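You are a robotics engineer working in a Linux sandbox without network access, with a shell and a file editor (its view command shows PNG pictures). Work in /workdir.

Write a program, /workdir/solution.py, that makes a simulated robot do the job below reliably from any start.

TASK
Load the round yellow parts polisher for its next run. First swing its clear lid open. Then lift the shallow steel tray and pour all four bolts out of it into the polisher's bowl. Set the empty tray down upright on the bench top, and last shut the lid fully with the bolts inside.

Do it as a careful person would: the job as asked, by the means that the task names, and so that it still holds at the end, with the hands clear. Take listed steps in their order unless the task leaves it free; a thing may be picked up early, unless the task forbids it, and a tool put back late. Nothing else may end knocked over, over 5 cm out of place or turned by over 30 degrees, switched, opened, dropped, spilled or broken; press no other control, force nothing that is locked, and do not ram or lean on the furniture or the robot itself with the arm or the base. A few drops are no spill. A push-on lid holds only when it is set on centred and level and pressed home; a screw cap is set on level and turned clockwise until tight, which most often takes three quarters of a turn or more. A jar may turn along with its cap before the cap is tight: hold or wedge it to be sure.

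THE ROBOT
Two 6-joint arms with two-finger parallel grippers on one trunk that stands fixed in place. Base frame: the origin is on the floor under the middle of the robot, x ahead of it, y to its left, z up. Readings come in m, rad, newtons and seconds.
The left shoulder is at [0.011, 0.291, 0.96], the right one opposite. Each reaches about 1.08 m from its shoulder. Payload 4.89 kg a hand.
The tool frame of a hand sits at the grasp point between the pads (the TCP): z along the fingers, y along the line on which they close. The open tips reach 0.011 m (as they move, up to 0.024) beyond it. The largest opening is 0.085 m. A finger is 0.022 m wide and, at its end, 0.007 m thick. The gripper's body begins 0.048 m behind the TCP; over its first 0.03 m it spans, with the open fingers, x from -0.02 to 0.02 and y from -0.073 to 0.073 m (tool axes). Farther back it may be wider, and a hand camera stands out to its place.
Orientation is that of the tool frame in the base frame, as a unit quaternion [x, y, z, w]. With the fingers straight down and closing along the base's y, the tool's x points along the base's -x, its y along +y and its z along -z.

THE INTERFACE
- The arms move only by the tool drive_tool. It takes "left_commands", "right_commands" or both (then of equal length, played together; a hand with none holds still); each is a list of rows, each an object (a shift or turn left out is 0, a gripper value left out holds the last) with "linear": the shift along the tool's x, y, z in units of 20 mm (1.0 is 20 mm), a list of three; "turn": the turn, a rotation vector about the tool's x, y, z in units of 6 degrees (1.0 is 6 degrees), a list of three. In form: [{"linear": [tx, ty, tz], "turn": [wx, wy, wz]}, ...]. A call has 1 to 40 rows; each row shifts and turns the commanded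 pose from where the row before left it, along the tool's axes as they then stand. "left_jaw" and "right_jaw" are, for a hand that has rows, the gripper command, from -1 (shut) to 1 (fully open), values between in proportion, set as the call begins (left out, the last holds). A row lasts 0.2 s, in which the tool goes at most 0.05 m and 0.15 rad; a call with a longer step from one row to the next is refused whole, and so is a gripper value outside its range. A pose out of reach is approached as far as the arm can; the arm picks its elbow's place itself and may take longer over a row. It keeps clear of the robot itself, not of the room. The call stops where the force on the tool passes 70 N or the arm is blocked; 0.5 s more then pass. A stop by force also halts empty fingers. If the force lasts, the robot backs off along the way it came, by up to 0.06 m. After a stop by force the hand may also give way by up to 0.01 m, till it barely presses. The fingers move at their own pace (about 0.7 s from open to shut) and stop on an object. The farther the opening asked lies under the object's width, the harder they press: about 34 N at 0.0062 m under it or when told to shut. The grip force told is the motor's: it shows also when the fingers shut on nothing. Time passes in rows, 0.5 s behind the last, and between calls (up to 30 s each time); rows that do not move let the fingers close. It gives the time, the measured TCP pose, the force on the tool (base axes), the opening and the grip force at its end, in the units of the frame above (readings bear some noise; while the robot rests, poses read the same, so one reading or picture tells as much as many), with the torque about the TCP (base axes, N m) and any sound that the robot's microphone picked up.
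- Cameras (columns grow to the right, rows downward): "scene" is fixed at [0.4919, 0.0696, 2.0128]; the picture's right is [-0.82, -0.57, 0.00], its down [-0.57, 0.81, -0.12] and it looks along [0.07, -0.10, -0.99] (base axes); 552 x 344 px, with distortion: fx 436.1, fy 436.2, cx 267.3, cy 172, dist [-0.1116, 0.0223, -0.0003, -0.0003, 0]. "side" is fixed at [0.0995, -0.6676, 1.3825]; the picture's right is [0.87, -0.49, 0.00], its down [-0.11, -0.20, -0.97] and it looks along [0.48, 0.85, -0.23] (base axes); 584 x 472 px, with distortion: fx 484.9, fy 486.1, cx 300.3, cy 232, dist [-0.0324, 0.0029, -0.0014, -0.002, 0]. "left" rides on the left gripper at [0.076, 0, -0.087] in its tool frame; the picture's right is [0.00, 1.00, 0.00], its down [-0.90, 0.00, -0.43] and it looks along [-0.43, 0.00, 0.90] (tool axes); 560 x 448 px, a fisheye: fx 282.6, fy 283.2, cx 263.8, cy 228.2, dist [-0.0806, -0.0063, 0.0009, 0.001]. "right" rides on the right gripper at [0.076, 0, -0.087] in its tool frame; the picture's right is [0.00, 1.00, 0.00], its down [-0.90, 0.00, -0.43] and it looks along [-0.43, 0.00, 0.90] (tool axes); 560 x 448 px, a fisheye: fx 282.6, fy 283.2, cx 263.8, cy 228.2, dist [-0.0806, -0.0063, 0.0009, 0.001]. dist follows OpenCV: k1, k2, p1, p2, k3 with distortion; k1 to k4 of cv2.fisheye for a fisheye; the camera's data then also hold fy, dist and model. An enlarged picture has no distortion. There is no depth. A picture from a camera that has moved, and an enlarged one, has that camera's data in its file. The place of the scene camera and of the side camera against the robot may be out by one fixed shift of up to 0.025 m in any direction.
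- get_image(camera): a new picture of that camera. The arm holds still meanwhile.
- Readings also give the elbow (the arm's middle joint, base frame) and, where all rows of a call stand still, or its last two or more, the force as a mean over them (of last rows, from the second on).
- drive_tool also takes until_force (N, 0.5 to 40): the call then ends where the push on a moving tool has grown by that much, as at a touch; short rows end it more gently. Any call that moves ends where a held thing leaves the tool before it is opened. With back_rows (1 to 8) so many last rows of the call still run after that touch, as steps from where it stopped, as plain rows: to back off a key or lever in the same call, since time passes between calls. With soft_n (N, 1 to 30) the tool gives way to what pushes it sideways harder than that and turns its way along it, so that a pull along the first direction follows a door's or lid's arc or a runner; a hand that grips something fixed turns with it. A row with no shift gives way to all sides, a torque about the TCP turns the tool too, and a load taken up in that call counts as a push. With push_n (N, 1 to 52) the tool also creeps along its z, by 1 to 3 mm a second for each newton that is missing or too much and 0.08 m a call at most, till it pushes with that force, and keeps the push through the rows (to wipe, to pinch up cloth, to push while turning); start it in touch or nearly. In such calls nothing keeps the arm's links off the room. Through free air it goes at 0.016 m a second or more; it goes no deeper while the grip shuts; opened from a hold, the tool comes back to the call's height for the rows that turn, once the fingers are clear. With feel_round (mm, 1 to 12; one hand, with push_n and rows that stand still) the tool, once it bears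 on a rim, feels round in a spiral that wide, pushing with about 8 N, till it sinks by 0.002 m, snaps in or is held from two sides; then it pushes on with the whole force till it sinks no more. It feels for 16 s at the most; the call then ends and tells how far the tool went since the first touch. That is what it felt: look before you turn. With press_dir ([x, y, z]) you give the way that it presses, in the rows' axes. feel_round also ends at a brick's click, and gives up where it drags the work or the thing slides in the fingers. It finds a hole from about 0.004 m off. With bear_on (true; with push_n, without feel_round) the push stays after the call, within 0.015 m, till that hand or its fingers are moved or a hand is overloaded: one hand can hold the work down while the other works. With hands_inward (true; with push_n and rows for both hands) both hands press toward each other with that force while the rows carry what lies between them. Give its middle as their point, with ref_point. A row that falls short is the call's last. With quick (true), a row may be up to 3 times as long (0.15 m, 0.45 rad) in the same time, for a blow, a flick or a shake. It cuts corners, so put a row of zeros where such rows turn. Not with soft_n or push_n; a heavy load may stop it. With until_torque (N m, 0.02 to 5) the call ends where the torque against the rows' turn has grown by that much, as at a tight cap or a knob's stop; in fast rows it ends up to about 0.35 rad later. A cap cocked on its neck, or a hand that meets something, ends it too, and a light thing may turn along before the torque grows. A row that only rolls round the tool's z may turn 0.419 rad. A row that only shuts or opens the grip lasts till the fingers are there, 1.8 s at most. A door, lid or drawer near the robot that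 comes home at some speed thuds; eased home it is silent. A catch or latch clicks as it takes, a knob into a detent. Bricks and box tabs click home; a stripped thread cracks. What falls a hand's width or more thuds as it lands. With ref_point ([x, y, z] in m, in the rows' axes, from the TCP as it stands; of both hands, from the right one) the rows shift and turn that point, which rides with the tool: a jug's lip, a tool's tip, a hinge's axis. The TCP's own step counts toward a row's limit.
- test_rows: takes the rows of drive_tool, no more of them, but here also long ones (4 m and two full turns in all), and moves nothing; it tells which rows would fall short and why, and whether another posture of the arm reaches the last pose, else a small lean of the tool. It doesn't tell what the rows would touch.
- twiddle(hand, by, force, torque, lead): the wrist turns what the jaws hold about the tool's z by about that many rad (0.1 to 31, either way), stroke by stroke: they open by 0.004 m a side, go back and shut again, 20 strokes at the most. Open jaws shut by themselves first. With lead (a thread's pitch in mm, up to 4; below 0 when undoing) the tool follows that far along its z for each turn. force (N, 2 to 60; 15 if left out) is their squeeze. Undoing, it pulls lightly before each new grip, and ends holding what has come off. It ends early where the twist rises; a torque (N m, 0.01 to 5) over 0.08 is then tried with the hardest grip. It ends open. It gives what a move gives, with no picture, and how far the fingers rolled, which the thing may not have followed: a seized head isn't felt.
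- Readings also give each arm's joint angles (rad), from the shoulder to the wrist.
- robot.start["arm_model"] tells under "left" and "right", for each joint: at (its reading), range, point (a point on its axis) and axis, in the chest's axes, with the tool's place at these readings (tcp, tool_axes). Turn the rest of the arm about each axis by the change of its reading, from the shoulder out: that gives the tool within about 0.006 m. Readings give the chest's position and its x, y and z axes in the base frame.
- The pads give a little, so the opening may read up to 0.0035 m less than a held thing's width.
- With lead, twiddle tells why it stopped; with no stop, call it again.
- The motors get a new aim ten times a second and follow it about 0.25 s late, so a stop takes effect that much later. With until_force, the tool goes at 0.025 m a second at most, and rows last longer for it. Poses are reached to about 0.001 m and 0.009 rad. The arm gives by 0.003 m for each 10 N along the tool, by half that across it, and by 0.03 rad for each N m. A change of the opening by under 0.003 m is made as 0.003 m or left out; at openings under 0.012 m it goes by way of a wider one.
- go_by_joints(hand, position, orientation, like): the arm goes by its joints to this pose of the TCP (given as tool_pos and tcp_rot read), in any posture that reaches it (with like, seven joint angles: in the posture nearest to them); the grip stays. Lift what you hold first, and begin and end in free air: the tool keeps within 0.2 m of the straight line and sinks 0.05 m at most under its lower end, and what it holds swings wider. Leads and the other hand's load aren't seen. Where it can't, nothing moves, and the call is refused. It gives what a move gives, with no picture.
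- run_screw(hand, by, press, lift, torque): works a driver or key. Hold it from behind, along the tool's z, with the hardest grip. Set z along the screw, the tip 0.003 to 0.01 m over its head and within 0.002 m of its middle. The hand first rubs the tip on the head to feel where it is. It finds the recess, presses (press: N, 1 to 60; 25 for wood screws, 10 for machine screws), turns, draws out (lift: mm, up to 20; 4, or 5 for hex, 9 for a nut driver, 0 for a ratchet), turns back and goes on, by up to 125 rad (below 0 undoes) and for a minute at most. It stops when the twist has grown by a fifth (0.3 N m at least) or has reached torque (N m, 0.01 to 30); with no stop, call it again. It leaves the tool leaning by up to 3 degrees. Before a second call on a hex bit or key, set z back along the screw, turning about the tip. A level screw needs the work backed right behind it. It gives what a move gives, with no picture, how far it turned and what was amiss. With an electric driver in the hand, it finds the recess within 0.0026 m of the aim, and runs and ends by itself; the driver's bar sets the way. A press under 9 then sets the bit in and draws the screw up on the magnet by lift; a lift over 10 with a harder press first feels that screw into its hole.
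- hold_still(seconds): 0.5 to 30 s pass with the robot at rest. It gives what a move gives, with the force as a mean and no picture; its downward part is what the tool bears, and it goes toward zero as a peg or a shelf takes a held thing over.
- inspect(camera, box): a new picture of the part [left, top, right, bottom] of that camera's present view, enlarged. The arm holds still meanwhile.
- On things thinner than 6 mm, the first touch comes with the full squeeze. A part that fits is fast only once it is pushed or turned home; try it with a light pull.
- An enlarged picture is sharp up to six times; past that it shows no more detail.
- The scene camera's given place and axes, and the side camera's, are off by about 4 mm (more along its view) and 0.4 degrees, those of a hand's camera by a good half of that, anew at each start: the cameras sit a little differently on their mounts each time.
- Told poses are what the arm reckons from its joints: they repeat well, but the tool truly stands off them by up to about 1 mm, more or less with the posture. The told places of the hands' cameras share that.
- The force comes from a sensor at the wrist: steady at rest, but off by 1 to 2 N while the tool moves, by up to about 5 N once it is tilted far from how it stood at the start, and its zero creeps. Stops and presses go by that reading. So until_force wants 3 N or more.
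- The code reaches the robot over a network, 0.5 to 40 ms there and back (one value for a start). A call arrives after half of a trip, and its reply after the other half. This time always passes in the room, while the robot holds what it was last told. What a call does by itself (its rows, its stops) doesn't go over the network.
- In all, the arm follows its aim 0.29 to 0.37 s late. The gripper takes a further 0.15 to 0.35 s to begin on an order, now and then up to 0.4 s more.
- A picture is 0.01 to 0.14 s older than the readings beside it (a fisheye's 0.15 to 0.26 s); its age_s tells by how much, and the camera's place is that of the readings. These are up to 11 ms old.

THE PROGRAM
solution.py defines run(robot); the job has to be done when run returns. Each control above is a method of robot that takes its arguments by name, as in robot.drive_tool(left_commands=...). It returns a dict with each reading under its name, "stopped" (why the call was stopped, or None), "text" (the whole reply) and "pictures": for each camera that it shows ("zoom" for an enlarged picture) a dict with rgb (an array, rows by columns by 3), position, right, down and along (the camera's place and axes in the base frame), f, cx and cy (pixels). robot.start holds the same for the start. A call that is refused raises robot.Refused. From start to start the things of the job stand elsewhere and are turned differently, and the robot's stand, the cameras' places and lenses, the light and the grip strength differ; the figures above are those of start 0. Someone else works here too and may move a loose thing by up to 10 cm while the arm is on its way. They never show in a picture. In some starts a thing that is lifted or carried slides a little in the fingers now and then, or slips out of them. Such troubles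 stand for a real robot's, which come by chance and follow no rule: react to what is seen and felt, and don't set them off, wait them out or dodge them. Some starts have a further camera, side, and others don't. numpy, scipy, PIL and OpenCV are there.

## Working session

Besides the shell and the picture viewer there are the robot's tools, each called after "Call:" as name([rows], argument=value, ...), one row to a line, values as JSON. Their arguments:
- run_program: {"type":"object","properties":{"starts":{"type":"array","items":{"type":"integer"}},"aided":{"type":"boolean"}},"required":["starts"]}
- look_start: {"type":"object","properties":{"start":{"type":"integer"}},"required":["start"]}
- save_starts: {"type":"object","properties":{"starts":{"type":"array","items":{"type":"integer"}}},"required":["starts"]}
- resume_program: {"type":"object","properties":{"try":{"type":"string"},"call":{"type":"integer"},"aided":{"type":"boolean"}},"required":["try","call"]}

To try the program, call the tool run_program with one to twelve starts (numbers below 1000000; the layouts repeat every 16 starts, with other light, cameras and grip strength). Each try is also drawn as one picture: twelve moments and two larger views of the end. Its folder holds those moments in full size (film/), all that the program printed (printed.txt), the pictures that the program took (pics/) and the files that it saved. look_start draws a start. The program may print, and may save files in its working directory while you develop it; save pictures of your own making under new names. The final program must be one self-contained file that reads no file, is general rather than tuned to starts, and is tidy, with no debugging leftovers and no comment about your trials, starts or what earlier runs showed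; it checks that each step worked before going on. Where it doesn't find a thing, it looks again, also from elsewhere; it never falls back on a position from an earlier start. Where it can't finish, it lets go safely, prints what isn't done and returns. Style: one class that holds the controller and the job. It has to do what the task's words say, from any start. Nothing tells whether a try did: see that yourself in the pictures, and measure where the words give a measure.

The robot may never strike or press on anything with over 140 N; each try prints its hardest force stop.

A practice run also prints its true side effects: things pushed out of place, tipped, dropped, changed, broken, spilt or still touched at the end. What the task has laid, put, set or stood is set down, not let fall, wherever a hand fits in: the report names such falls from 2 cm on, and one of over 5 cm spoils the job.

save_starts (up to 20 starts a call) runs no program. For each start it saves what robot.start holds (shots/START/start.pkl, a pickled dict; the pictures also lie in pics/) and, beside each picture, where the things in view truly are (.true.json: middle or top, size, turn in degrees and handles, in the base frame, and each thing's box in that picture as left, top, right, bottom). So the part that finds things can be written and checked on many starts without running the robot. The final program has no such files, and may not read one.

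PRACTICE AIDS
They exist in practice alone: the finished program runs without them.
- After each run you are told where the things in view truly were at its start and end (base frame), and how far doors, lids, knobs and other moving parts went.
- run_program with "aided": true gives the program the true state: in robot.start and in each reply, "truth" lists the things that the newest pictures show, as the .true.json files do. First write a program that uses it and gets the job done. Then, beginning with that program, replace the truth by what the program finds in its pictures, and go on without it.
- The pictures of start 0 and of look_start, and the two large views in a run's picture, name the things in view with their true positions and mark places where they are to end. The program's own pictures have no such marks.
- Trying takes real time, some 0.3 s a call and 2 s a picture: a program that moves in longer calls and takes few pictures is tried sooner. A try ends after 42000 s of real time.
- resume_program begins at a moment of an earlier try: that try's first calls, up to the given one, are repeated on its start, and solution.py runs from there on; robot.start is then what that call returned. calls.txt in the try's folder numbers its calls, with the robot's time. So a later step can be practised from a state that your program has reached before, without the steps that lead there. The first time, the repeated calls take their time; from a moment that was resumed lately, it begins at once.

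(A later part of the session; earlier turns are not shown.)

View /workdir/pics/m_scene.png

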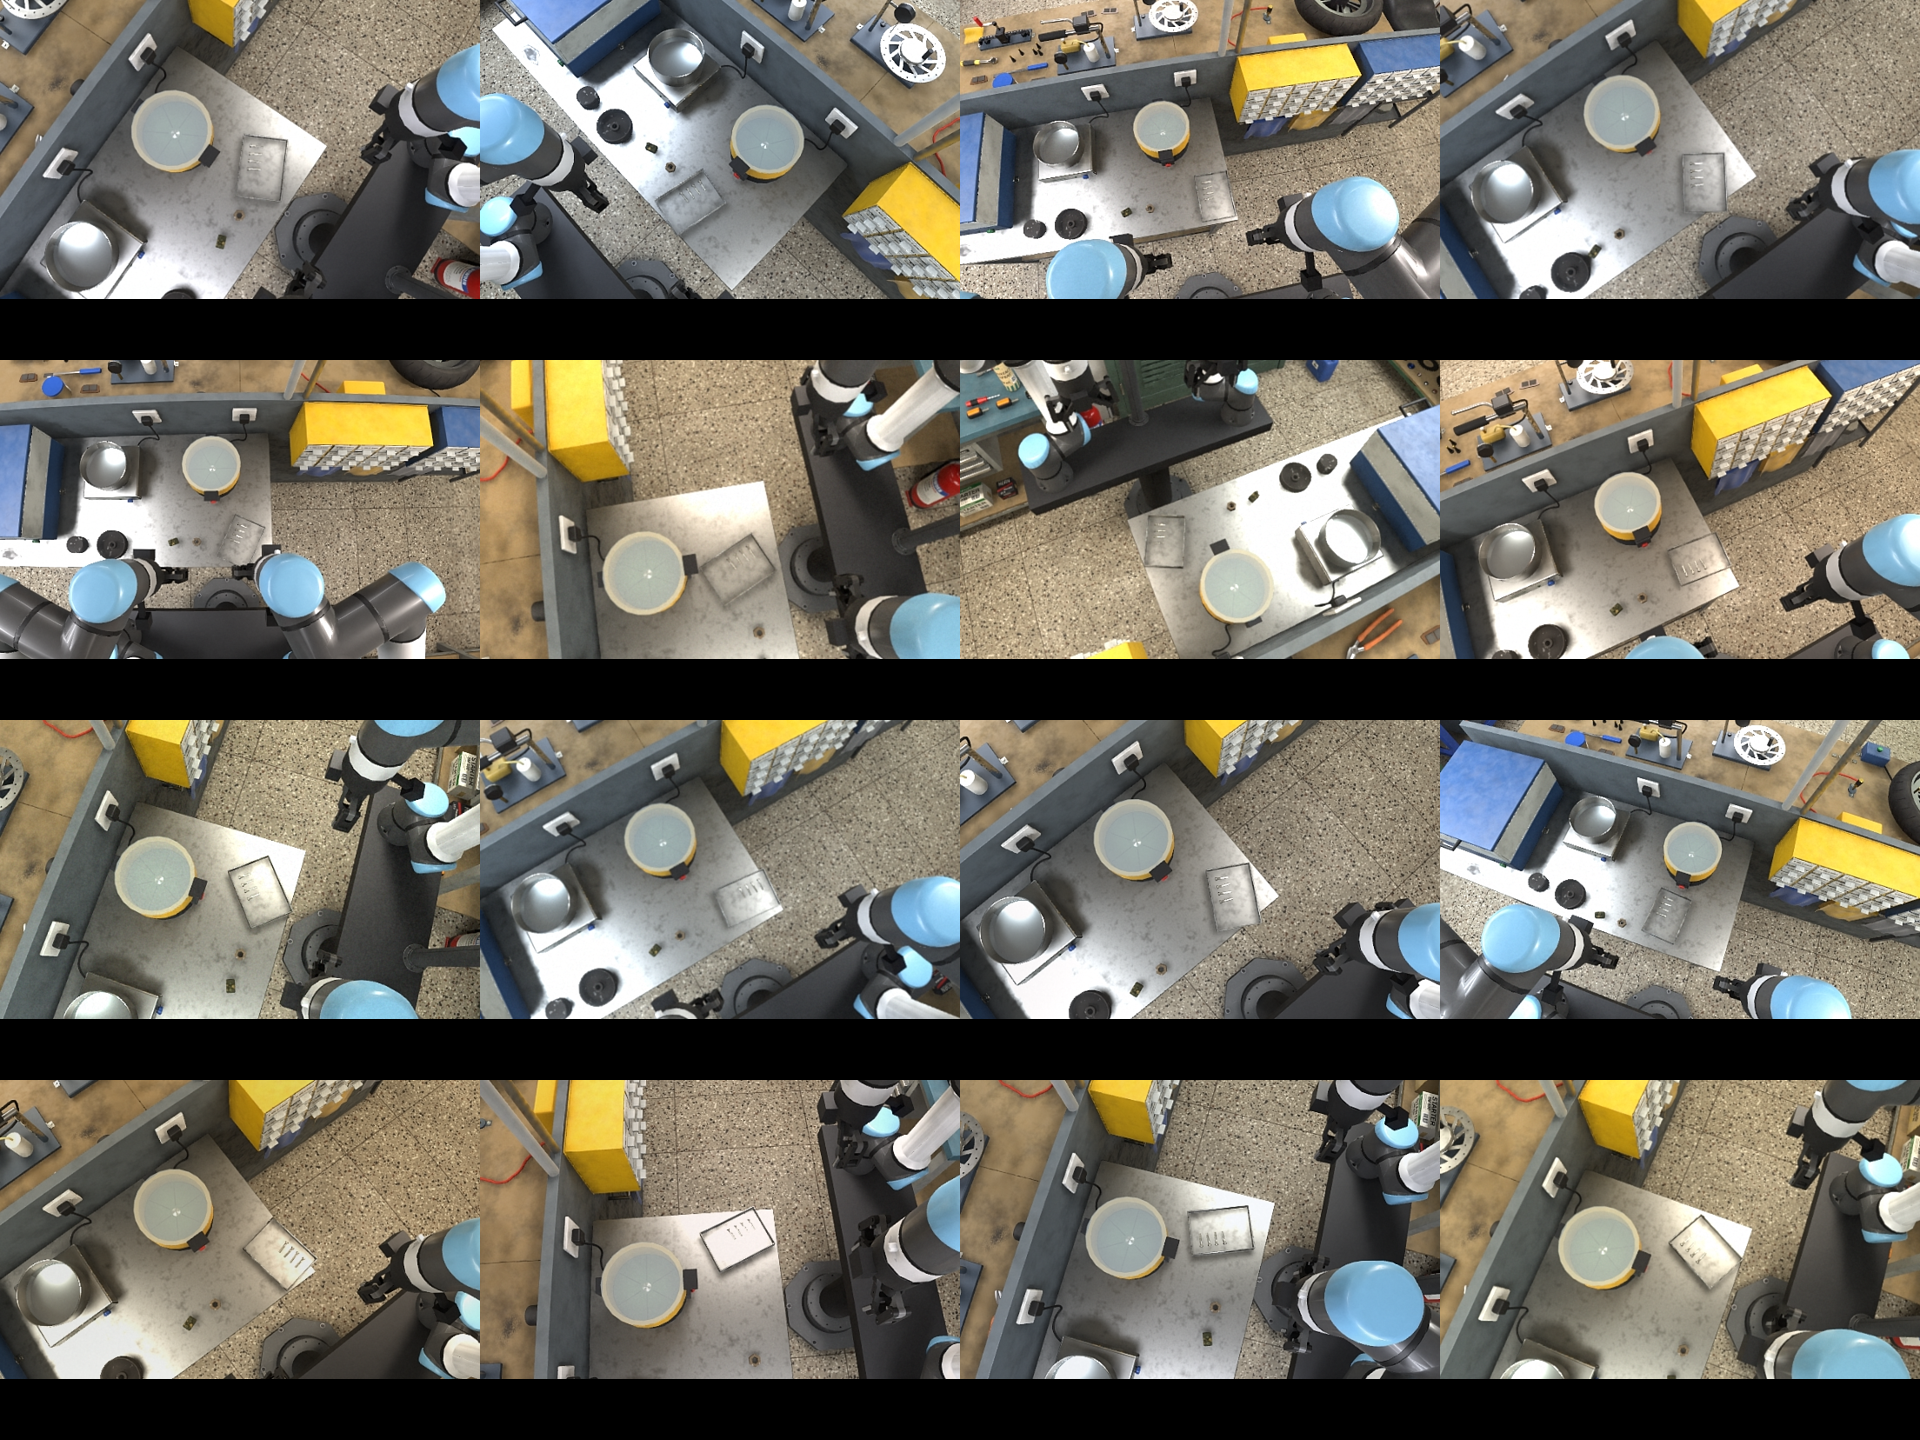

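View /workdir/pics/m_side.png

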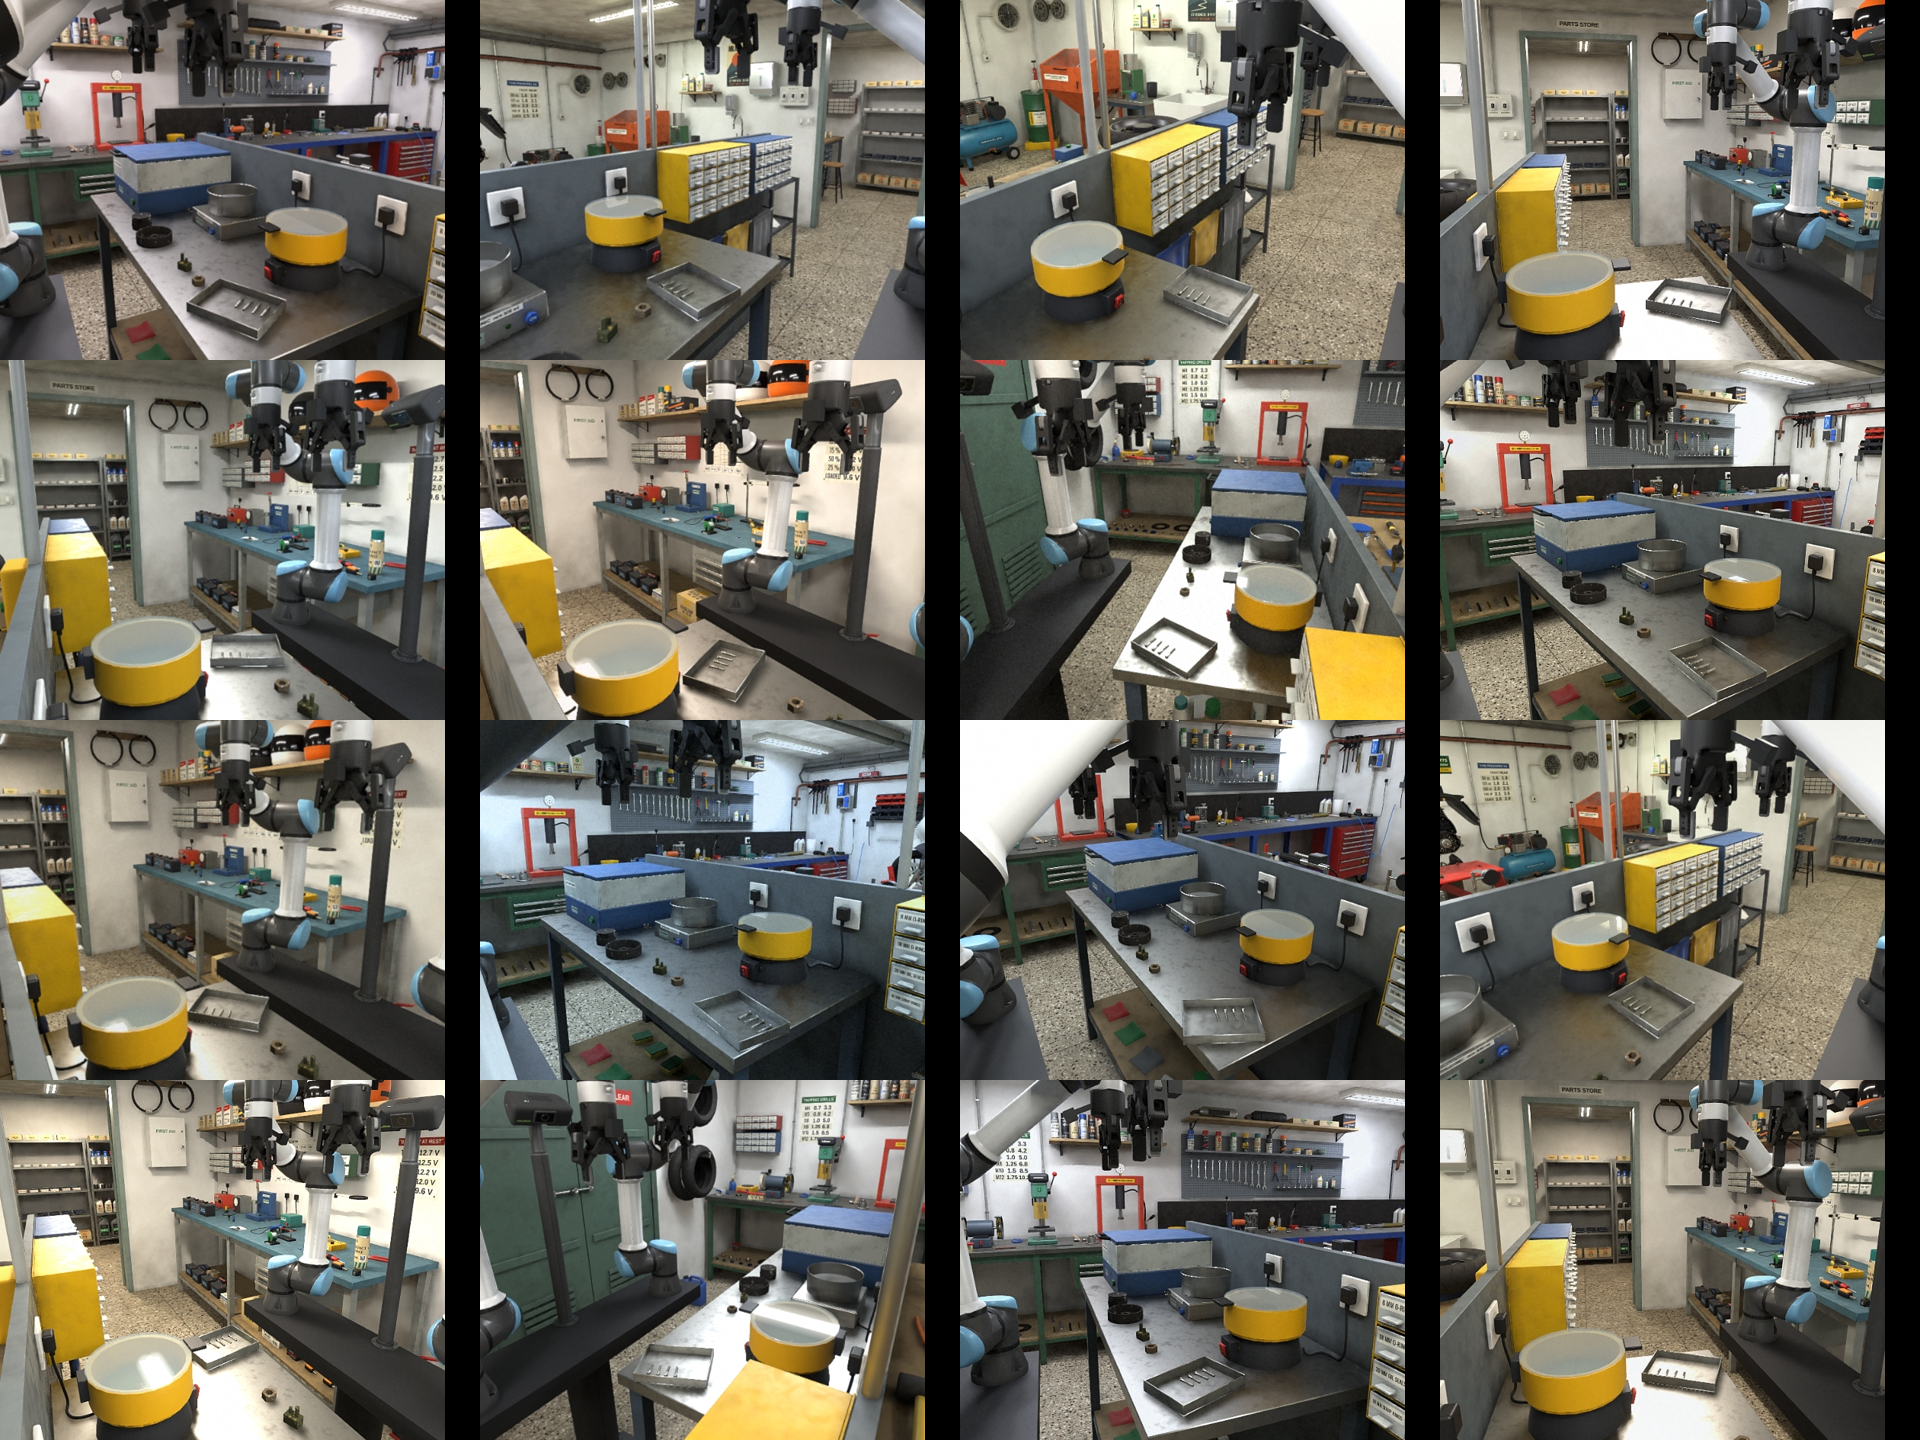

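```bash
mkdir -p /workdir/dev && cd /workdir && cat > dev/base.py <<'EOF'
import numpy as np, cv2, pickle
from scipy.spatial.transform import Rotation as Rot
np.set_printoptions(precision=4, suppress=True, linewidth=160)
def unit(v):
    v=np.asarray(v,float); return v/np.linalg.norm(v)
def frame(z,x):
    z=unit(z); x=np.asarray(x,float); x=unit(x-z*(x@z)); return np.column_stack([x,np.cross(z,x),z])
def rot(axis,a): return Rot.from_rotvec(unit(axis)*a).as_matrix()
class Ctl:
    def __init__(s,robot):
        s.r=robot; s.last=robot.start
    def pose(s,h):
        return np.array(s.last[h+'_tool_pos']), Rot.from_quat(s.last[h+'_tcp_rot']).as_matrix()
    def rows(s,h,path,step=0.03,turn=0.1):
        p,R=s.pose(h); rows=[]
        for p1,R1 in path:
            p1=np.array(p1,float)
            w=Rot.from_matrix(R.T@R1).as_rotvec()
            n=int(max(1,np.ceil(np.linalg.norm(p1-p)/step),np.ceil(np.linalg.norm(w)/turn)))
            d=(p1-p)/n
            for i in range(n):
                rows.append({'linear':list(map(float,R.T@d/0.02)),'turn':list(map(float,w/n/np.radians(6)))})
                R=R@Rot.from_rotvec(w/n).as_matrix()
            p=p1
        return rows
    def go(s,h,path,jaw=None,step=0.03,turn=0.1,**kw):
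        rows=s.rows(h,path,step,turn)
        for i in range(0,len(rows),40):
            a={h+'_commands':rows[i:i+40]}
            if jaw is not None: a[h+'_jaw']=float(jaw)
            s.last=s.r.drive_tool(**a,**kw)
            if s.last['stopped']: break
        p,R=s.pose(h)
        print(h,'err',p-path[-1][0],round(np.degrees(Rot.from_matrix(R.T@path[-1][1]).magnitude()),2),'F',s.last[h+'_force'],'M',s.last[h+'_moment'],'op',s.last[h+'_opening'],s.last['stopped'],s.last['clock'])
        return s.last
    def jaw(s,h,opening,n=5):
        s.last=s.r.drive_tool(**{h+'_commands':[{}]*n,h+'_jaw':float(np.clip(opening/0.0425-1,-1,1))})
        print('jaw',s.last[h+'_opening'],s.last[h+'_grasp_force'],s.last[h+'_force'],s.last['stopped'])
    def pic(s,cam,name=None,box=None):
        r=s.r.get_image(camera=cam) if box is None else s.r.inspect(camera=cam,box=[int(b) for b in box])
        p=r['pictures'][cam if box is None else 'zoom']
        if name: pickle.dump(p,open(name+'.pkl','wb'))
        return p
def project(pic,P):
    P=np.asarray(P,float); d=P-np.asarray(pic['position'])
    x,y,z=d@np.asarray(pic['right']),d@np.asarray(pic['down']),d@np.asarray(pic['along'])
    k=pic.get('dist'); m=pic.get('model')
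    if m=='fisheye':
        r=np.hypot(x,y)+1e-12; t=np.arctan2(r,z); t2=t*t
        td=t*(1+t2*(k[0]+t2*(k[1]+t2*(k[2]+t2*k[3])))); u,v=x/r*td,y/r*td
    else:
        u,v=x/z,y/z
        if k is not None and len(k):
            r2=u*u+v*v; g=1+r2*(k[0]+r2*(k[1]+r2*k[4]))
            u,v=u*g+2*k[2]*u*v+k[3]*(r2+2*u*u), v*g+k[2]*(r2+2*v*v)+2*k[3]*u*v
    return np.stack([pic['cx']+pic['f']*u,pic['cy']+pic.get('fy',pic['f'])*v],-1)
EOF
cat > dev/e1.py <<'EOF'
def run(robot):
    c=Ctl(robot)
    print(robot.start.keys()); print(robot.start['truth'])
    L=np.array([0.72,0.03,1.05])
    for cam in ['scene','side']:
        u=project(robot.start['pictures'][cam],L+[-0.03,0,-0.02]); w=70 if cam=='scene' else 85
        p=c.pic(cam,'z_'+cam,[u[0]-w,u[1]-w*.8,u[0]+w,u[1]+w*.8]); print({k:(v.shape if k=='rgb' else v) for k,v in p.items()})
    R=frame([np.cos(.5),0,-np.sin(.5)],[0,0,1])
    r=c.go('right',[([0.45,-0.15,1.3],frame([0,0,-1],[0,1,0]))])
    print(r['text']); print(r.keys(), r['pictures'].keys())
    c.go('left',[([0.35,0.4,1.4],frame([0,0,-1],[-1,0,0]))])
    c.pic('right','a')
    r=c.go('right',[([0.53,0.03,1.08],R)])
    print(r['right_joint angles'])
    p=c.pic('right','b')
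    u=project(p,[0.61,0.03,1.05])
    p=c.pic('right','bz',[u[0]-100,u[1]-100,u[0]+100,u[1]+60]); print({k:(v.shape if k=='rgb' else v) for k,v in p.items()})
    c.pic('side')
EOF
cat dev/base.py dev/e1.py > solution.py
```

```text
(no output)
```

```bash
cd /workdir && cat > dev/kin.py <<'EOF'
import sys; sys.path.insert(0,'/workdir/dev')
from base import *
class Arm:
    def __init__(s,model,chest):
        keep=[0,1,3,4,5,6]
        s.at=np.array(model['at'])[keep]; s.rng=np.array(model['range'])[keep]
        s.pt=np.array(model['point'])[keep]+chest; ax=np.array(model['axis'])[keep]; s.ax=ax/np.linalg.norm(ax,axis=1)[:,None]
        s.tcp=np.array(model['tcp'])+chest; s.R=Rot.from_matrix(np.array(model['tool_axes']).T).as_matrix()
    def fk(s,q):
        R=np.eye(3);t=np.zeros(3);P=[];A=[]
        for i in range(6):
            P.append(R@s.pt[i]+t);A.append(R@s.ax[i])
            Q=cv2.Rodrigues(s.ax[i]*(q[i]-s.at[i]))[0]
            t=t+R@(s.pt[i]-Q@s.pt[i]);R=R@Q
        return R@s.tcp+t,R@s.R,np.array(P),np.array(A)
    def ik(s,p,R,q):
        q=np.array(q,float)
        for it in range(60):
            p0,R0,P,A=s.fk(q)
            e=np.r_[p-p0,0.3*cv2.Rodrigues(R@R0.T)[0].ravel()]
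            if np.linalg.norm(e)<1e-4: return q
            J=np.vstack([np.cross(A,p0-P).T,0.3*A.T])
            d=J.T@np.linalg.solve(J@J.T+1e-5*np.eye(6),e)
            q+=d*min(1,0.4/np.abs(d).max())
        return None
if __name__=='__main__':
    d=pickle.load(open('/workdir/shots/0/start.pkl','rb'))
    for h in ['left','right']:
        a=Arm(d['arm_model'][h],np.array(d['chest position']))
        p,R,P,A=a.fk(np.zeros(6)); print(h,p);print(R);print(np.c_[P,A])
    a=Arm(d['arm_model']['right'],np.array(d['chest position']))
    q=a.at
    from scipy.spatial.transform import Slerp
    path=[(a.tcp,a.R),(np.array([0.45,-0.15,1.3]),frame([0,0,-1],[0,1,0])),(np.array([0.53,0.03,1.08]),frame([np.cos(.5),0,-np.sin(.5)],[0,0,1]))]
    for (p0,R0),(p1,R1) in zip(path,path[1:]):
        S=Slerp([0,1],Rot.from_matrix([R0,R1]))
        for t in np.linspace(0,1,6):
            q=a.ik(p0+(p1-p0)*t,S(t).as_matrix(),q); print(q,a.fk(q)[2][3])
EOF
python3 dev/kin.py
```

```text
left [0.1602 0.044  1.777 ]
[[-1.     -0.0002  0.0001]
 [-0.0001  0.     -1.    ]
 [ 0.0002 -1.     -0.    ]]
[[ 0.06    0.42    0.96    0.      0.     -1.    ]
 [ 0.06    0.282   0.96   -0.0001  1.      0.    ]
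 [ 0.06    0.413   1.385  -0.0001  1.      0.    ]
 [ 0.0601  0.413   1.777   0.0001 -1.     -0.    ]
 [ 0.0601  0.286   1.777   1.      0.0001 -0.0001]
 [ 0.1601  0.1861  1.7771 -0.0001  1.      0.    ]]
right [ 0.1599 -0.0439  1.7771]
[[-1.     -0.0002 -0.0001]
 [-0.0001 -0.      1.    ]
 [-0.0002  1.      0.    ]]
[[ 0.06   -0.42    0.96    0.      0.      1.    ]
 [ 0.06   -0.282   0.96   -0.      1.      0.    ]
 [ 0.06   -0.413   1.385  -0.      1.     -0.    ]
 [ 0.0599 -0.4129  1.777   0.     -1.     -0.    ]
 [ 0.0599 -0.286   1.777  -1.     -0.     -0.0001]
 [ 0.1599 -0.1859  1.7771 -0.0001  1.      0.    ]]
[ 0.3836 -0.1033  1.0385  0.9358  1.5722  0.3847] [ 0.3092 -0.3118  1.6155]
[ 0.3685 -0.09    1.0726  0.983   1.572   0.6835] [ 0.326  -0.3097  1.6008]
[ 0.3545 -0.0738  1.1024  1.0288  1.5718  0.9836] [ 0.343  -0.3077  1.5862]
[ 0.3417 -0.0549  1.1282  1.0733  1.5715  1.2847] [ 0.3602 -0.3057  1.5715]
[ 0.3299 -0.0334  1.1501  1.1166  1.5712  1.5869] [ 0.3775 -0.3038  1.5568]
[ 0.319  -0.0096  1.1681  1.1585  1.5708  1.8899] [ 0.395  -0.3019  1.5421]
[ 0.319  -0.0096  1.1681  1.1585  1.5708  1.8899] [ 0.395  -0.3019  1.5421]
[ 0.3449 -0.1131  1.4606  1.5723  1.5021  2.206 ] [ 0.3722 -0.3003  1.4691]
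[ 0.414  -0.1551  1.7164  2.025   1.5327  2.5665] [ 0.3559 -0.2822  1.3836]
[ 0.5267 -0.0978  1.9008  2.4804  1.6848  2.9361] [ 0.3504 -0.243   1.2928]
[0.6628 0.0726 1.9787 2.8813 1.9391 3.2788] [ 0.354  -0.1815  1.2027]
[0.7893 0.3216 1.9279 3.1605 2.2434 3.5918] [ 0.3645 -0.103   1.1171]
```

```bash
cd /workdir && cat > dev/e1.py <<'EOF'
def run(robot):
    c=Ctl(robot)
    print(robot.start.keys())
    L=np.array([0.72,0.03,1.05])
    for cam in ['scene','side']:
        u=project(robot.start['pictures'][cam],L+[-0.03,0,-0.02]); w=70 if cam=='scene' else 85
        p=c.pic(cam,'z_'+cam,[u[0]-w,u[1]-w*.8,u[0]+w,u[1]+w*.8]); print({k:(v.shape if k=='rgb' else v) for k,v in p.items()})
    D=frame([0,0,-1],[-1,0,0])
    r=c.go('left',[([0.35,0.4,1.4],D)])
    print(r['text']); print(r.keys(), r['pictures'].keys())
    c.go('right',[([0.45,-0.035,1.1],D)])
    c.pic('right','a')
    c.go('right',[([0.45,-0.035,1.2],D),([0.62,0.03,1.17],D)])
    c.pic('right','a2')
    R=frame([np.cos(.5),0,-np.sin(.5)],[0,0,-1])
    r=c.go('right',[([0.55,0.03,1.2],R),([0.55,0.03,1.075],R)])
    print(r['right_joint angles'])
    p=c.pic('right','b')
    u=project(p,[0.61,0.03,1.05])
    p=c.pic('right','bz',[u[0]-100,u[1]-80,u[0]+100,u[1]+80]); print({k:(v.shape if k=='rgb' else v) for k,v in p.items()})
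    c.pic('side')
EOF
cat dev/base.py dev/e1.py > solution.py
```

```text
(no output)
```

Call:
run_program(starts=[0], aided=true)

```text
start 0: the program ran to its end; ended at 12 s after 11 calls; force stops 0; side effects: none; picture: runs/002_start0/film.png
truly, at the start (base frame, m): polisher lid middle [0.711, 0.03, 1.049], turned to -0.0 degrees (shut 0.0, open 95.0); steel parts tray middle [0.474, -0.035, 0.912], turned 117.0 degrees; cover bolt middle [0.521, -0.078, 0.907], turned -153.0 degrees; cover bolt middle [0.511, -0.059, 0.907], turned -147.0 degrees; cover bolt middle [0.501, -0.039, 0.907], turned -153.0 degrees; cover bolt middle [0.491, -0.019, 0.907], turned -147.0 degrees; wash bench top top [0.625, 0.45, 0.9], turned -90.0 degrees
truly, at the end (base frame, m): polisher lid middle [0.711, 0.03, 1.049], turned to -0.0 degrees (shut 0.0, open 95.0); steel parts tray middle [0.474, -0.035, 0.912], turned 117.0 degrees; cover bolt middle [0.521, -0.078, 0.907], turned -153.0 degrees; cover bolt middle [0.511, -0.059, 0.907], turned -147.0 degrees; cover bolt middle [0.501, -0.039, 0.907], turned -153.0 degrees; cover bolt middle [0.491, -0.019, 0.907], turned -147.0 degrees; wash bench top top [0.625, 0.45, 0.9], turned -90.0 degrees; polisher switch middle [0.603, 0.03, 0.929], turned to -12.0 degrees (shut -12.0, open 12.0); polisher disc middle [0.72, 0.03, 0.981], turned to -0.0 degrees (shut 0.0, open 360.0); disc polisher middle [0.724, 0.03, 0.973], turned -90.0 degrees; dull axle nut middle [0.45, 0.113, 0.908], turned -90.0 degrees; gummed jet block middle [0.45, 0.203, 0.922], turned -70.0 degrees; disc polisher plug middle [0.887, -0.09, 1.07], turned -90.0 degrees; disc polisher cord middle [0.857, -0.073,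 0.943]; ultrasonic start key middle [0.611, 0.36, 0.924], slid to -0.0 (shut 0.0, open 0.004); ultrasonic cleaner plug middle [0.887, 0.26, 1.07], turned -90.0 degrees
truly, parts that move: polisher lid turns from 0 (shut) to 95 (open) degrees: -0 at the start, -0 to -0 on the way, -0 at the end; polisher switch turns from -12 (shut) to 12 (open) degrees: -12 at the start, -12 to -12 on the way, -12 at the end; polisher disc turns from 0 (shut) to 360 (open) degrees: -0 at the start, -0 to -0 on the way, -0 at the end; ultrasonic start key slides from 0 (shut) to 4 (open) mm: -0 at the start, -0 to -0 on the way, -0 at the end
right_elbow', 'chest position', 'chest axes', 'truth', 'pictures', 'arm_model'])
{'position': array([0.4919, 0.0696, 2.0128]), 'right': array([-0.8191, -0.5737,  0.    ]), 'down': array([-0.5693,  0.8129, -0.1231]), 'along': array([ 0.0706, -0.1008, -0.9924]), 'f': 1333.9, 'cx': 465.9, 'cy': 207.2, 'age_s': 0.125, 'rgb': (347, 552, 3)}
{'position': array([ 0.0995, -0.6676,  1.3825]), 'right': array([ 0.8718, -0.4899,  0.    ]), 'down': array([-0.1113, -0.1981, -0.9738]), 'along': array([ 0.4771,  0.8489, -0.2272]), 'f': 1648.8, 'cx': -5.9, 'cy': -2.5, 'age_s': 0.133, 'rgb': (475, 584, 3)}
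left err [-0.0005 -0.0002  0.0002] 0.32 F [0.4, 0.3, -0.1] M [-0.04, 0.05, -0.01] op 0.0853 None 2.4
clock: 2.4
left_tool_pos: [0.3495, 0.3998, 1.4002]
left_tcp_rot: [0.002, 1.0, -0.002, 0.0]
left_force: [0.4, 0.3, -0.1]
left_moment: [-0.04, 0.05, -0.01]
left_opening: 0.0853
left_grasp_force: 0.1
left_joint angles: [-0.414, -0.291, 0.0, 1.084, 0.791, 1.569, -0.417]
left_elbow: [-0.0489, 0.3651, 1.3669]
right_tool_pos: [0.3546, -0.157, 1.3736]
right_tcp_rot: [0.001, 1.0, 0.0, 0.001]
right_force: [0.8, -0.6, 0.1]
right_moment: [0.09, 0.13, 0.01]
right_opening: 0.0853
right_grasp_force: 0.1
right_joint angles: [0.384, -0.103, 0.0, 1.038, 0.935, 1.573, 0.384]
right_elbow: [0.0169, -0.4301, 1.383]
left joints allow a turn about the tool's z of: [2.618, -3.316]
chest position: [-0.0, -0.0, 0.96]
chest axes: [[1.0, 0.0, 0.0], [0.0, 1.0, 0.0], [0.0, 0.0, 1.0]]
dict_keys(['stopped', 'text', 'clock', 'left_tool_pos', 'left_tcp_rot', 'left_force', 'left_moment', 'left_opening', 'left_grasp_force', 'left_joint angles', 'left_elbow', 'right_tool_pos', 'right_tcp_rot', 'right_force', 'right_moment', 'right_opening', 'right_grasp_force', 'right_joint angles', 'right_elbow', "left joints allow a turn about the tool's z of", 'chest position', 'chest axes', 'truth', 'pictures']) dict_keys([])
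right err [-0.0001  0.0002 -0.0006] 0.11 F [-0.2, 0.0, -0.2] M [-0.01, -0.04, 0.02] op 0.0853 None 5.2
right err [-0.0005  0.0001 -0.0003] 0.11 F [-0.3, -0.3, 0.6] M [0.02, -0.05, 0.01] op 0.0853 None 8.1
right err [-0.0001  0.0001  0.0001] 0.35 F [1.5, 0.4, 4.0] M [0.0, 0.5, -0.01] op 0.0853 None 12.0
[0.761, 0.353, 0.0, 1.902, 3.182, 2.217, 0.429]
{'position': array([0.4372, 0.0296, 1.0518]), 'right': array([-0.0039,  1.    ,  0.0036]), 'down': array([ 0.0558, -0.0033,  0.9985]), 'along': array([ 0.9985,  0.0041, -0.0558]), 'f': 711.8, 'cx': 282.4, 'cy': 241.9, 'age_s': 0.196, 'rgb': (560, 560, 3)}
```

```bash
cd /workdir && ls runs/002_start0 runs/002_start0/*/ ; cat runs/002_start0/calls.txt | cut -c1-200; cat > dev/mont.py <<'EOF'
import sys
from PIL import Image, ImageDraw
out=sys.argv[1]; cols=int(sys.argv[2]); W=int(sys.argv[3]); fs=sys.argv[4:]
ims=[Image.open(f).convert('RGB') for f in fs]
ims=[i.resize((W,int(i.height*W/i.width)),Image.LANCZOS) for i in ims]
H=max(i.height for i in ims)
M=Image.new('RGB',(W*cols,H*((len(ims)+cols-1)//cols)))
for k,(i,f) in enumerate(zip(ims,fs)):
    ImageDraw.Draw(i).text((2,2),f[-34:],fill=(255,0,255))
    M.paste(i,((k%cols)*W,(k//cols)*H))
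M.save(out)
EOF
python3 dev/mont.py pics/m.png 3 560 $(ls runs/002_start0/pics/*.png | grep -v 000_)
```

```text
runs/002_start0:
a.pkl
a2.pkl
b.pkl
bz.pkl
calls.txt
film
film.png
pics
printed.txt
solution.py
z_scene.pkl
z_side.pkl

runs/002_start0/film/:
00_0s.png
01_0s.png
02_5s.png
03_5s.png
04_5s.png
05_5s.png
06_12s.png
07_12s.png
08_12s.png
09_12s.png
10_12s.png
11_12s.png

runs/002_start0/pics/:
000_left.json
000_left.png
000_right.json
000_right.png
000_scene.json
000_scene.png
000_side.json
000_side.png
001_zoom.json
001_zoom.png
002_zoom.json
002_zoom.png
006_right.json
006_right.png
008_right.json
008_right.png
011_right.json
011_right.png
012_zoom.json
012_zoom.png
013_side.json
013_side.png
1 0.1 s inspect
2 0.1 s inspect
3 2.4 s drive_tool
4 5.2 s drive_tool
5 5.2 s get_image
6 8.1 s drive_tool
7 8.1 s get_image
8 12.0 s drive_tool
9 12.0 s get_image
10 12.0 s inspect
11 12.1 s get_image
```

View /workdir/pics/m.png

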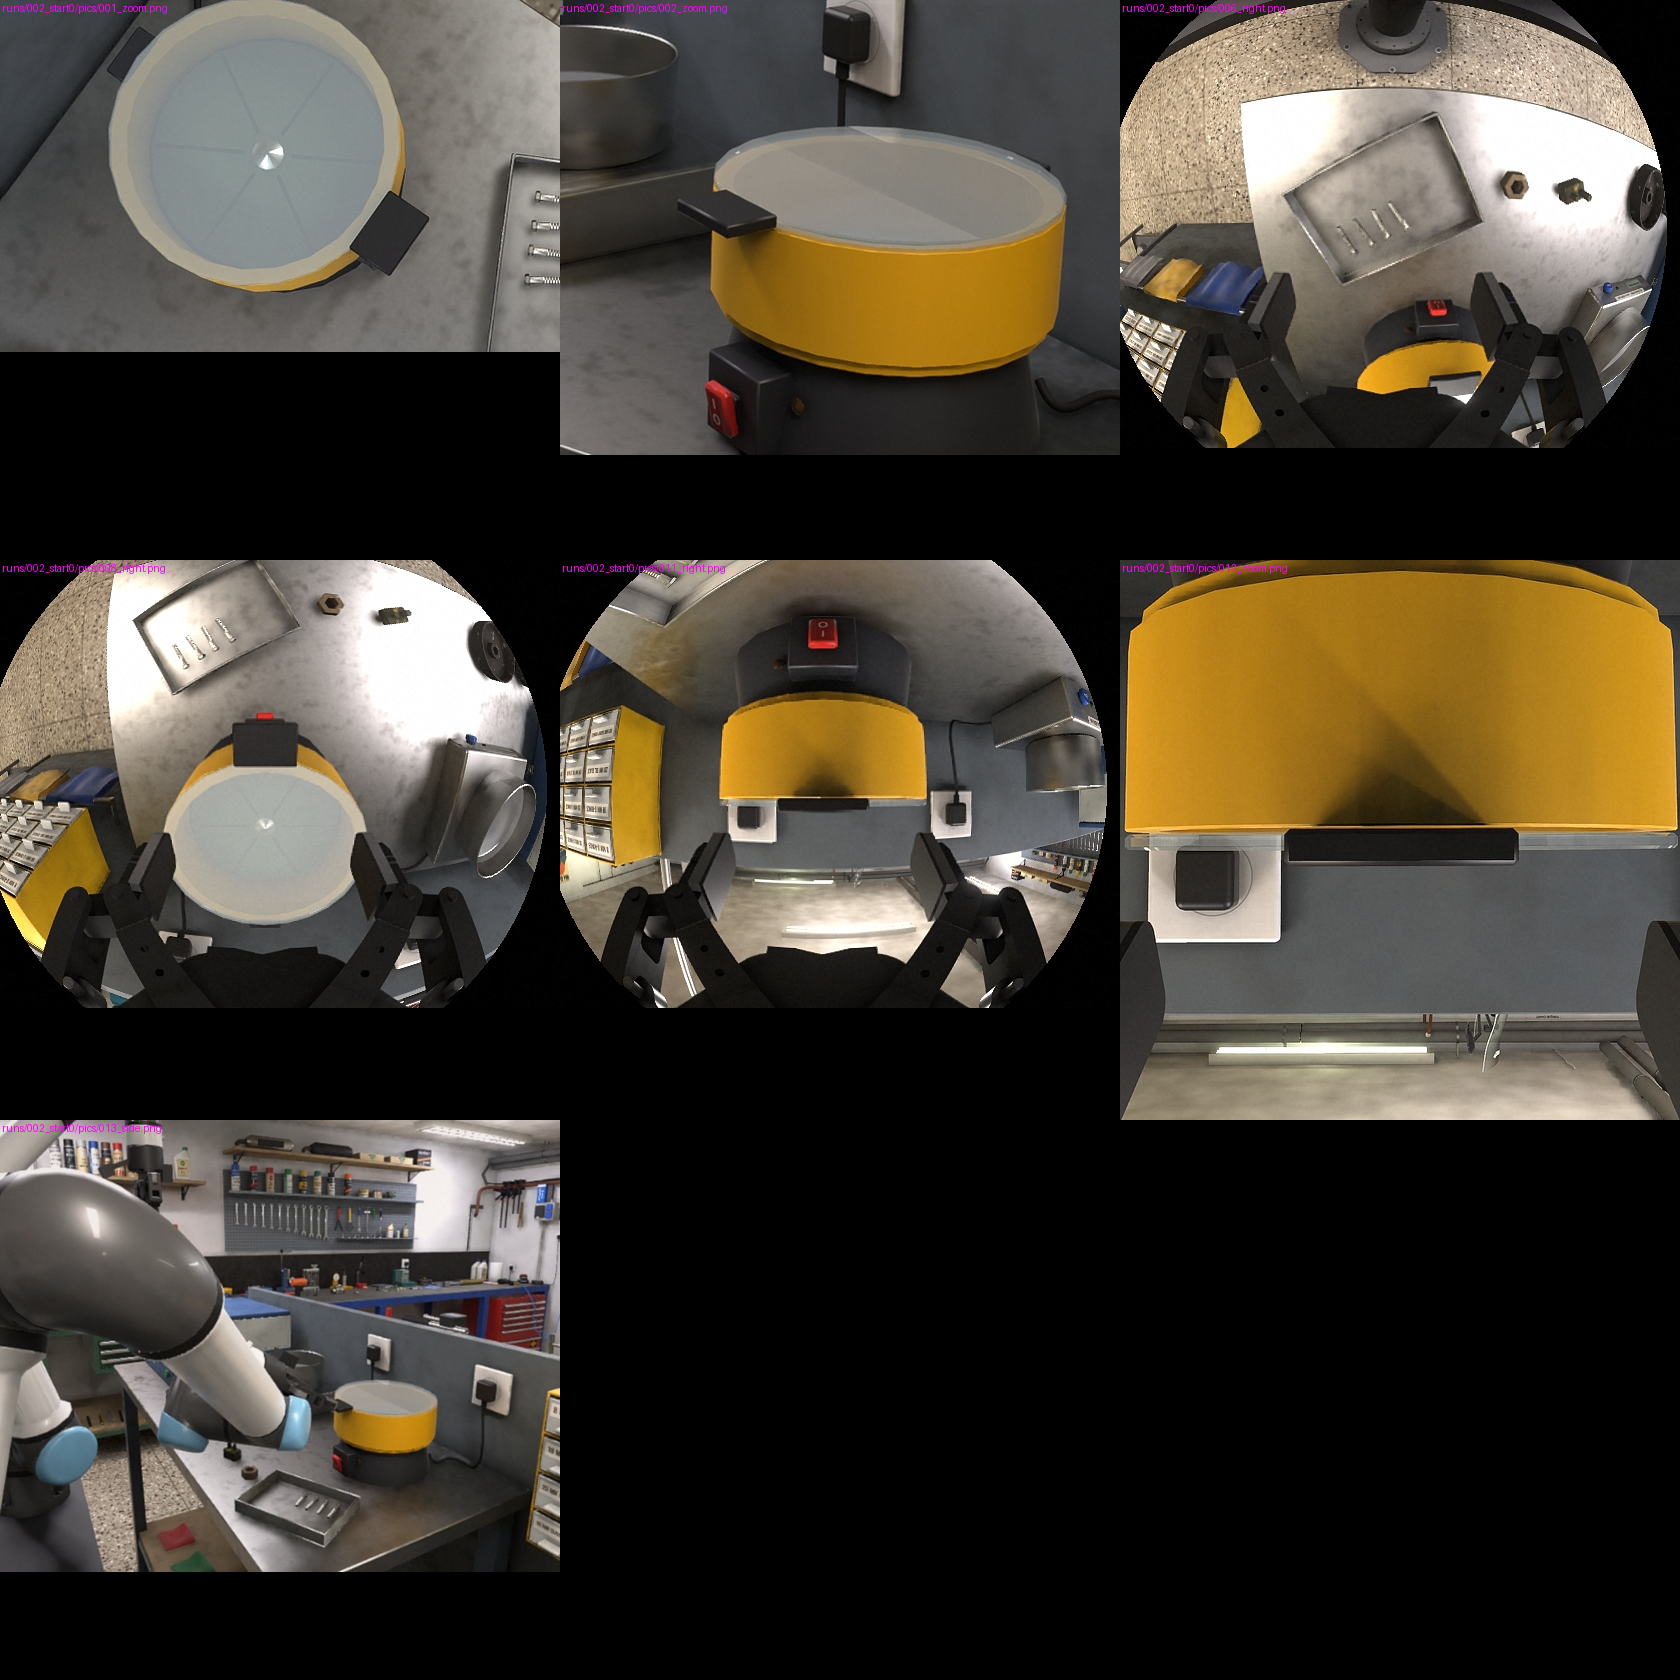

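```bash
cd /workdir && cat >> dev/base.py <<'EOF'
def rays(pic,uv):
    uv=np.asarray(uv,float).reshape(-1,1,2)
    K=np.array([[pic['f'],0,pic['cx']],[0,pic.get('fy',pic['f']),pic['cy']],[0,0,1.]])
    k=pic.get('dist')
    if pic.get('model')=='fisheye': n=cv2.fisheye.undistortPoints(uv,K,np.asarray(k,float))
    else: n=cv2.undistortPoints(uv,K,None if k is None else np.asarray(k,float))
    n=n.reshape(-1,2)
    return n[:,:1]*pic['right']+n[:,1:]*pic['down']+pic['along']
def onz(pic,uv,z):
    d=rays(pic,uv); return pic['position']+d*((z-pic['position'][2])/d[:,2])[:,None]
def ortho(pic,c,half,z,res):
    xs=np.arange(-half,half,res); X,Y=np.meshgrid(c[0]-xs,c[1]-xs,indexing='ij')
    uv=project(pic,np.dstack([X,Y,np.full_like(X,z)])).astype(np.float32)
    return cv2.remap(pic['rgb'],uv[...,0],uv[...,1],cv2.INTER_CUBIC)
EOF
cat > dev/t.py <<'EOF'
import sys; sys.path.insert(0,'/workdir/dev')
from base import *
L=lambda n:pickle.load(open(f'runs/002_start0/{n}.pkl','rb'))
a2=L('a2'); zs=L('z_scene'); a=L('a')
print('tab a2',onz(a2,[[234,163],[297,163],[297,205],[234,205]],1.053))
k=552/560
print('tab scene',onz(zs,np.array([[389,191],[429,218],[390,276],[349,248]])*k,1.053))
print('lid scene',onz(zs,np.array([[109,138],[124,140],[397,140],[381,140],[255,283],[255,266]])*k,1.048))
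print('disc scene',onz(zs,np.array([[150,155],[385,155],[268,155],[253,155]])*k,0.984))
ims=[ortho(a2,[0.72,0.03],0.15,1.047,0.0005),ortho(a,[0.474,-0.035],0.15,0.925,0.0005)]
im=ims[0]
for r in (0.09,0.102): cv2.circle(im,(300,300),int(r/0.0005),(255,0,0),1)
t=np.radians(117);c=np.array([[1,1],[1,-1],[-1,-1],[-1,1]])*[0.09,0.065]@np.array([[np.cos(t),np.sin(t)],[-np.sin(t),np.cos(t)]])
for p in c: cv2.circle(ims[1],(int(300-p[1]/0.0005),int(300-p[0]/0.0005)),3,(255,0,0),1)
cv2.imwrite('pics/m.png',np.hstack(ims)[...,::-1])
EOF
python3 dev/t.py
```

```text
tab a2 [[0.5878 0.0073 1.053 ]
 [0.5877 0.054  1.053 ]
 [0.6212 0.0553 1.053 ]
 [0.6213 0.0062 1.053 ]]
tab scene [[ 0.6172 -0.0049  1.053 ]
 [ 0.5825 -0.0054  1.053 ]
 [ 0.5813  0.0444  1.053 ]
 [ 0.6168  0.0449  1.053 ]]
lid scene [[ 0.8061  0.0794  1.048 ]
 [ 0.7964  0.0743  1.048 ]
 [ 0.6347 -0.0389  1.048 ]
 [ 0.6442 -0.0323  1.048 ]
 [ 0.6577  0.1036  1.048 ]
 [ 0.6649  0.0938  1.048 ]]
disc scene [[ 0.7932  0.0725  0.984 ]
 [ 0.6449 -0.0313  0.984 ]
 [ 0.7187  0.0204  0.984 ]
 [ 0.7282  0.027   0.984 ]]
```

View /workdir/pics/m.png

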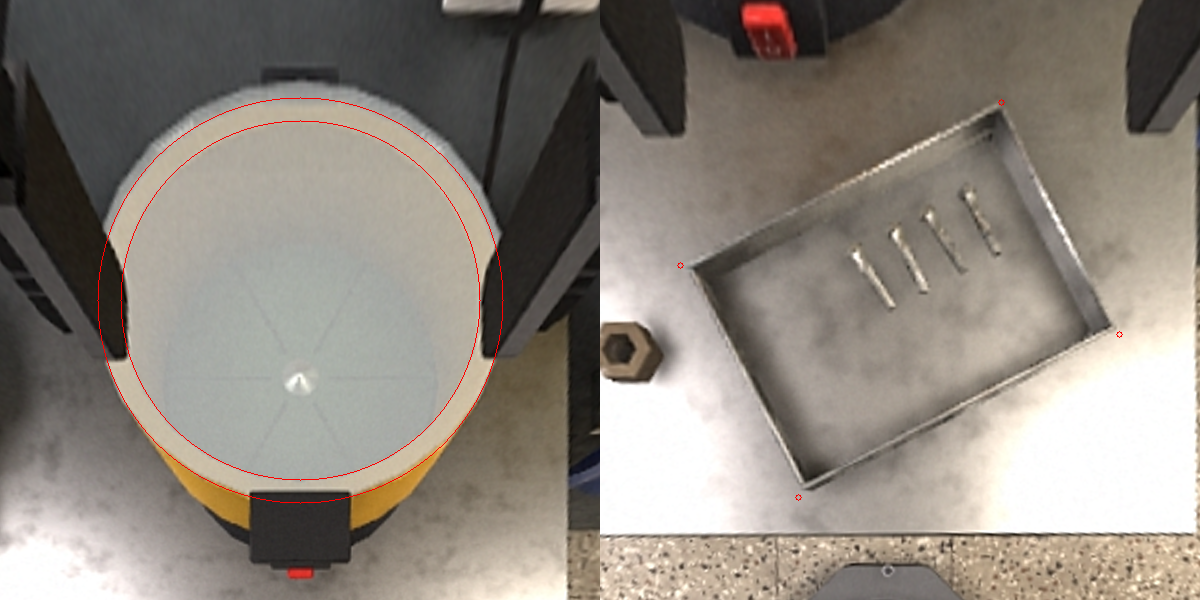

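```bash
cd /workdir && cat > dev/e2.py <<'EOF'
def run(robot):
    c=Ctl(robot)
    T={t['name']:t for t in robot.start['truth']} if isinstance(robot.start['truth'],list) else None
    if T is None: print(robot.start['truth']); T={t['name']:t for t in robot.start['truth']['things']}
    piv=np.array(T['polisher lid']['pivot'])
    def ang():
        r=robot.get_image(camera='scene')
        tr=r['truth']; tr=tr if isinstance(tr,list) else tr['things']
        return [(t['now'],t['handles']) for t in tr if t['name']=='polisher lid']
    D=frame([0,0,-1],[-1,0,0])
    c.go('right',[([0.3,-0.45,1.35],D)])
    b=np.radians(20)
    R=frame([np.cos(b),0,-np.sin(b)],[0,0,-1])
    g=np.array([-0.236,0,-0.002])
    at=lambda a:piv+rot([0,1,0],np.radians(a))@g
    c.go('left',[(at(0)+[-0.07,0,0.15],R),(at(0)+[-0.07,0,0.03],R)])
    robot.hold_still(seconds=0.5); c.pic('left','pre')
    c.go('left',[(at(0),R)],step=0.01)
    c.jaw('left',0.047)
    c.pic('left','grip')
    for a0 in range(0,45,15):
        c.go('left',[(at(a),R) for a in np.arange(a0+2.5,a0+15.1,2.5)])
        print(a0+15,c.last['text'].split('\n')[-1]); 
    print(ang())
    for a0 in range(45,90,15):
        c.go('left',[(at(a),R) for a in np.arange(a0+2.5,a0+15.1,2.5)])
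    print(ang())
    for a in (92,94,95,96):
        c.go('left',[(at(a),R)])
    print(ang())
    c.pic('left','open')
    c.jaw('left',0.085)
    c.go('left',[(at(96)-0.1*R[:,2],R)])
    robot.hold_still(seconds=3)
    print(ang())
    c.pic('left','open2'); c.pic('side')
    c.go('left',[(at(95),R)])
    c.jaw('left',0.047)
    c.go('left',[(at(a),R) for a in np.arange(92.5,9.9,-2.5)])
    print(ang())
    c.jaw('left',0.085)
    print(c.last['text'])
    robot.hold_still(seconds=2)
    print(ang())
EOF
cat dev/base.py dev/e2.py > solution.py
```

```text
(no output)
```

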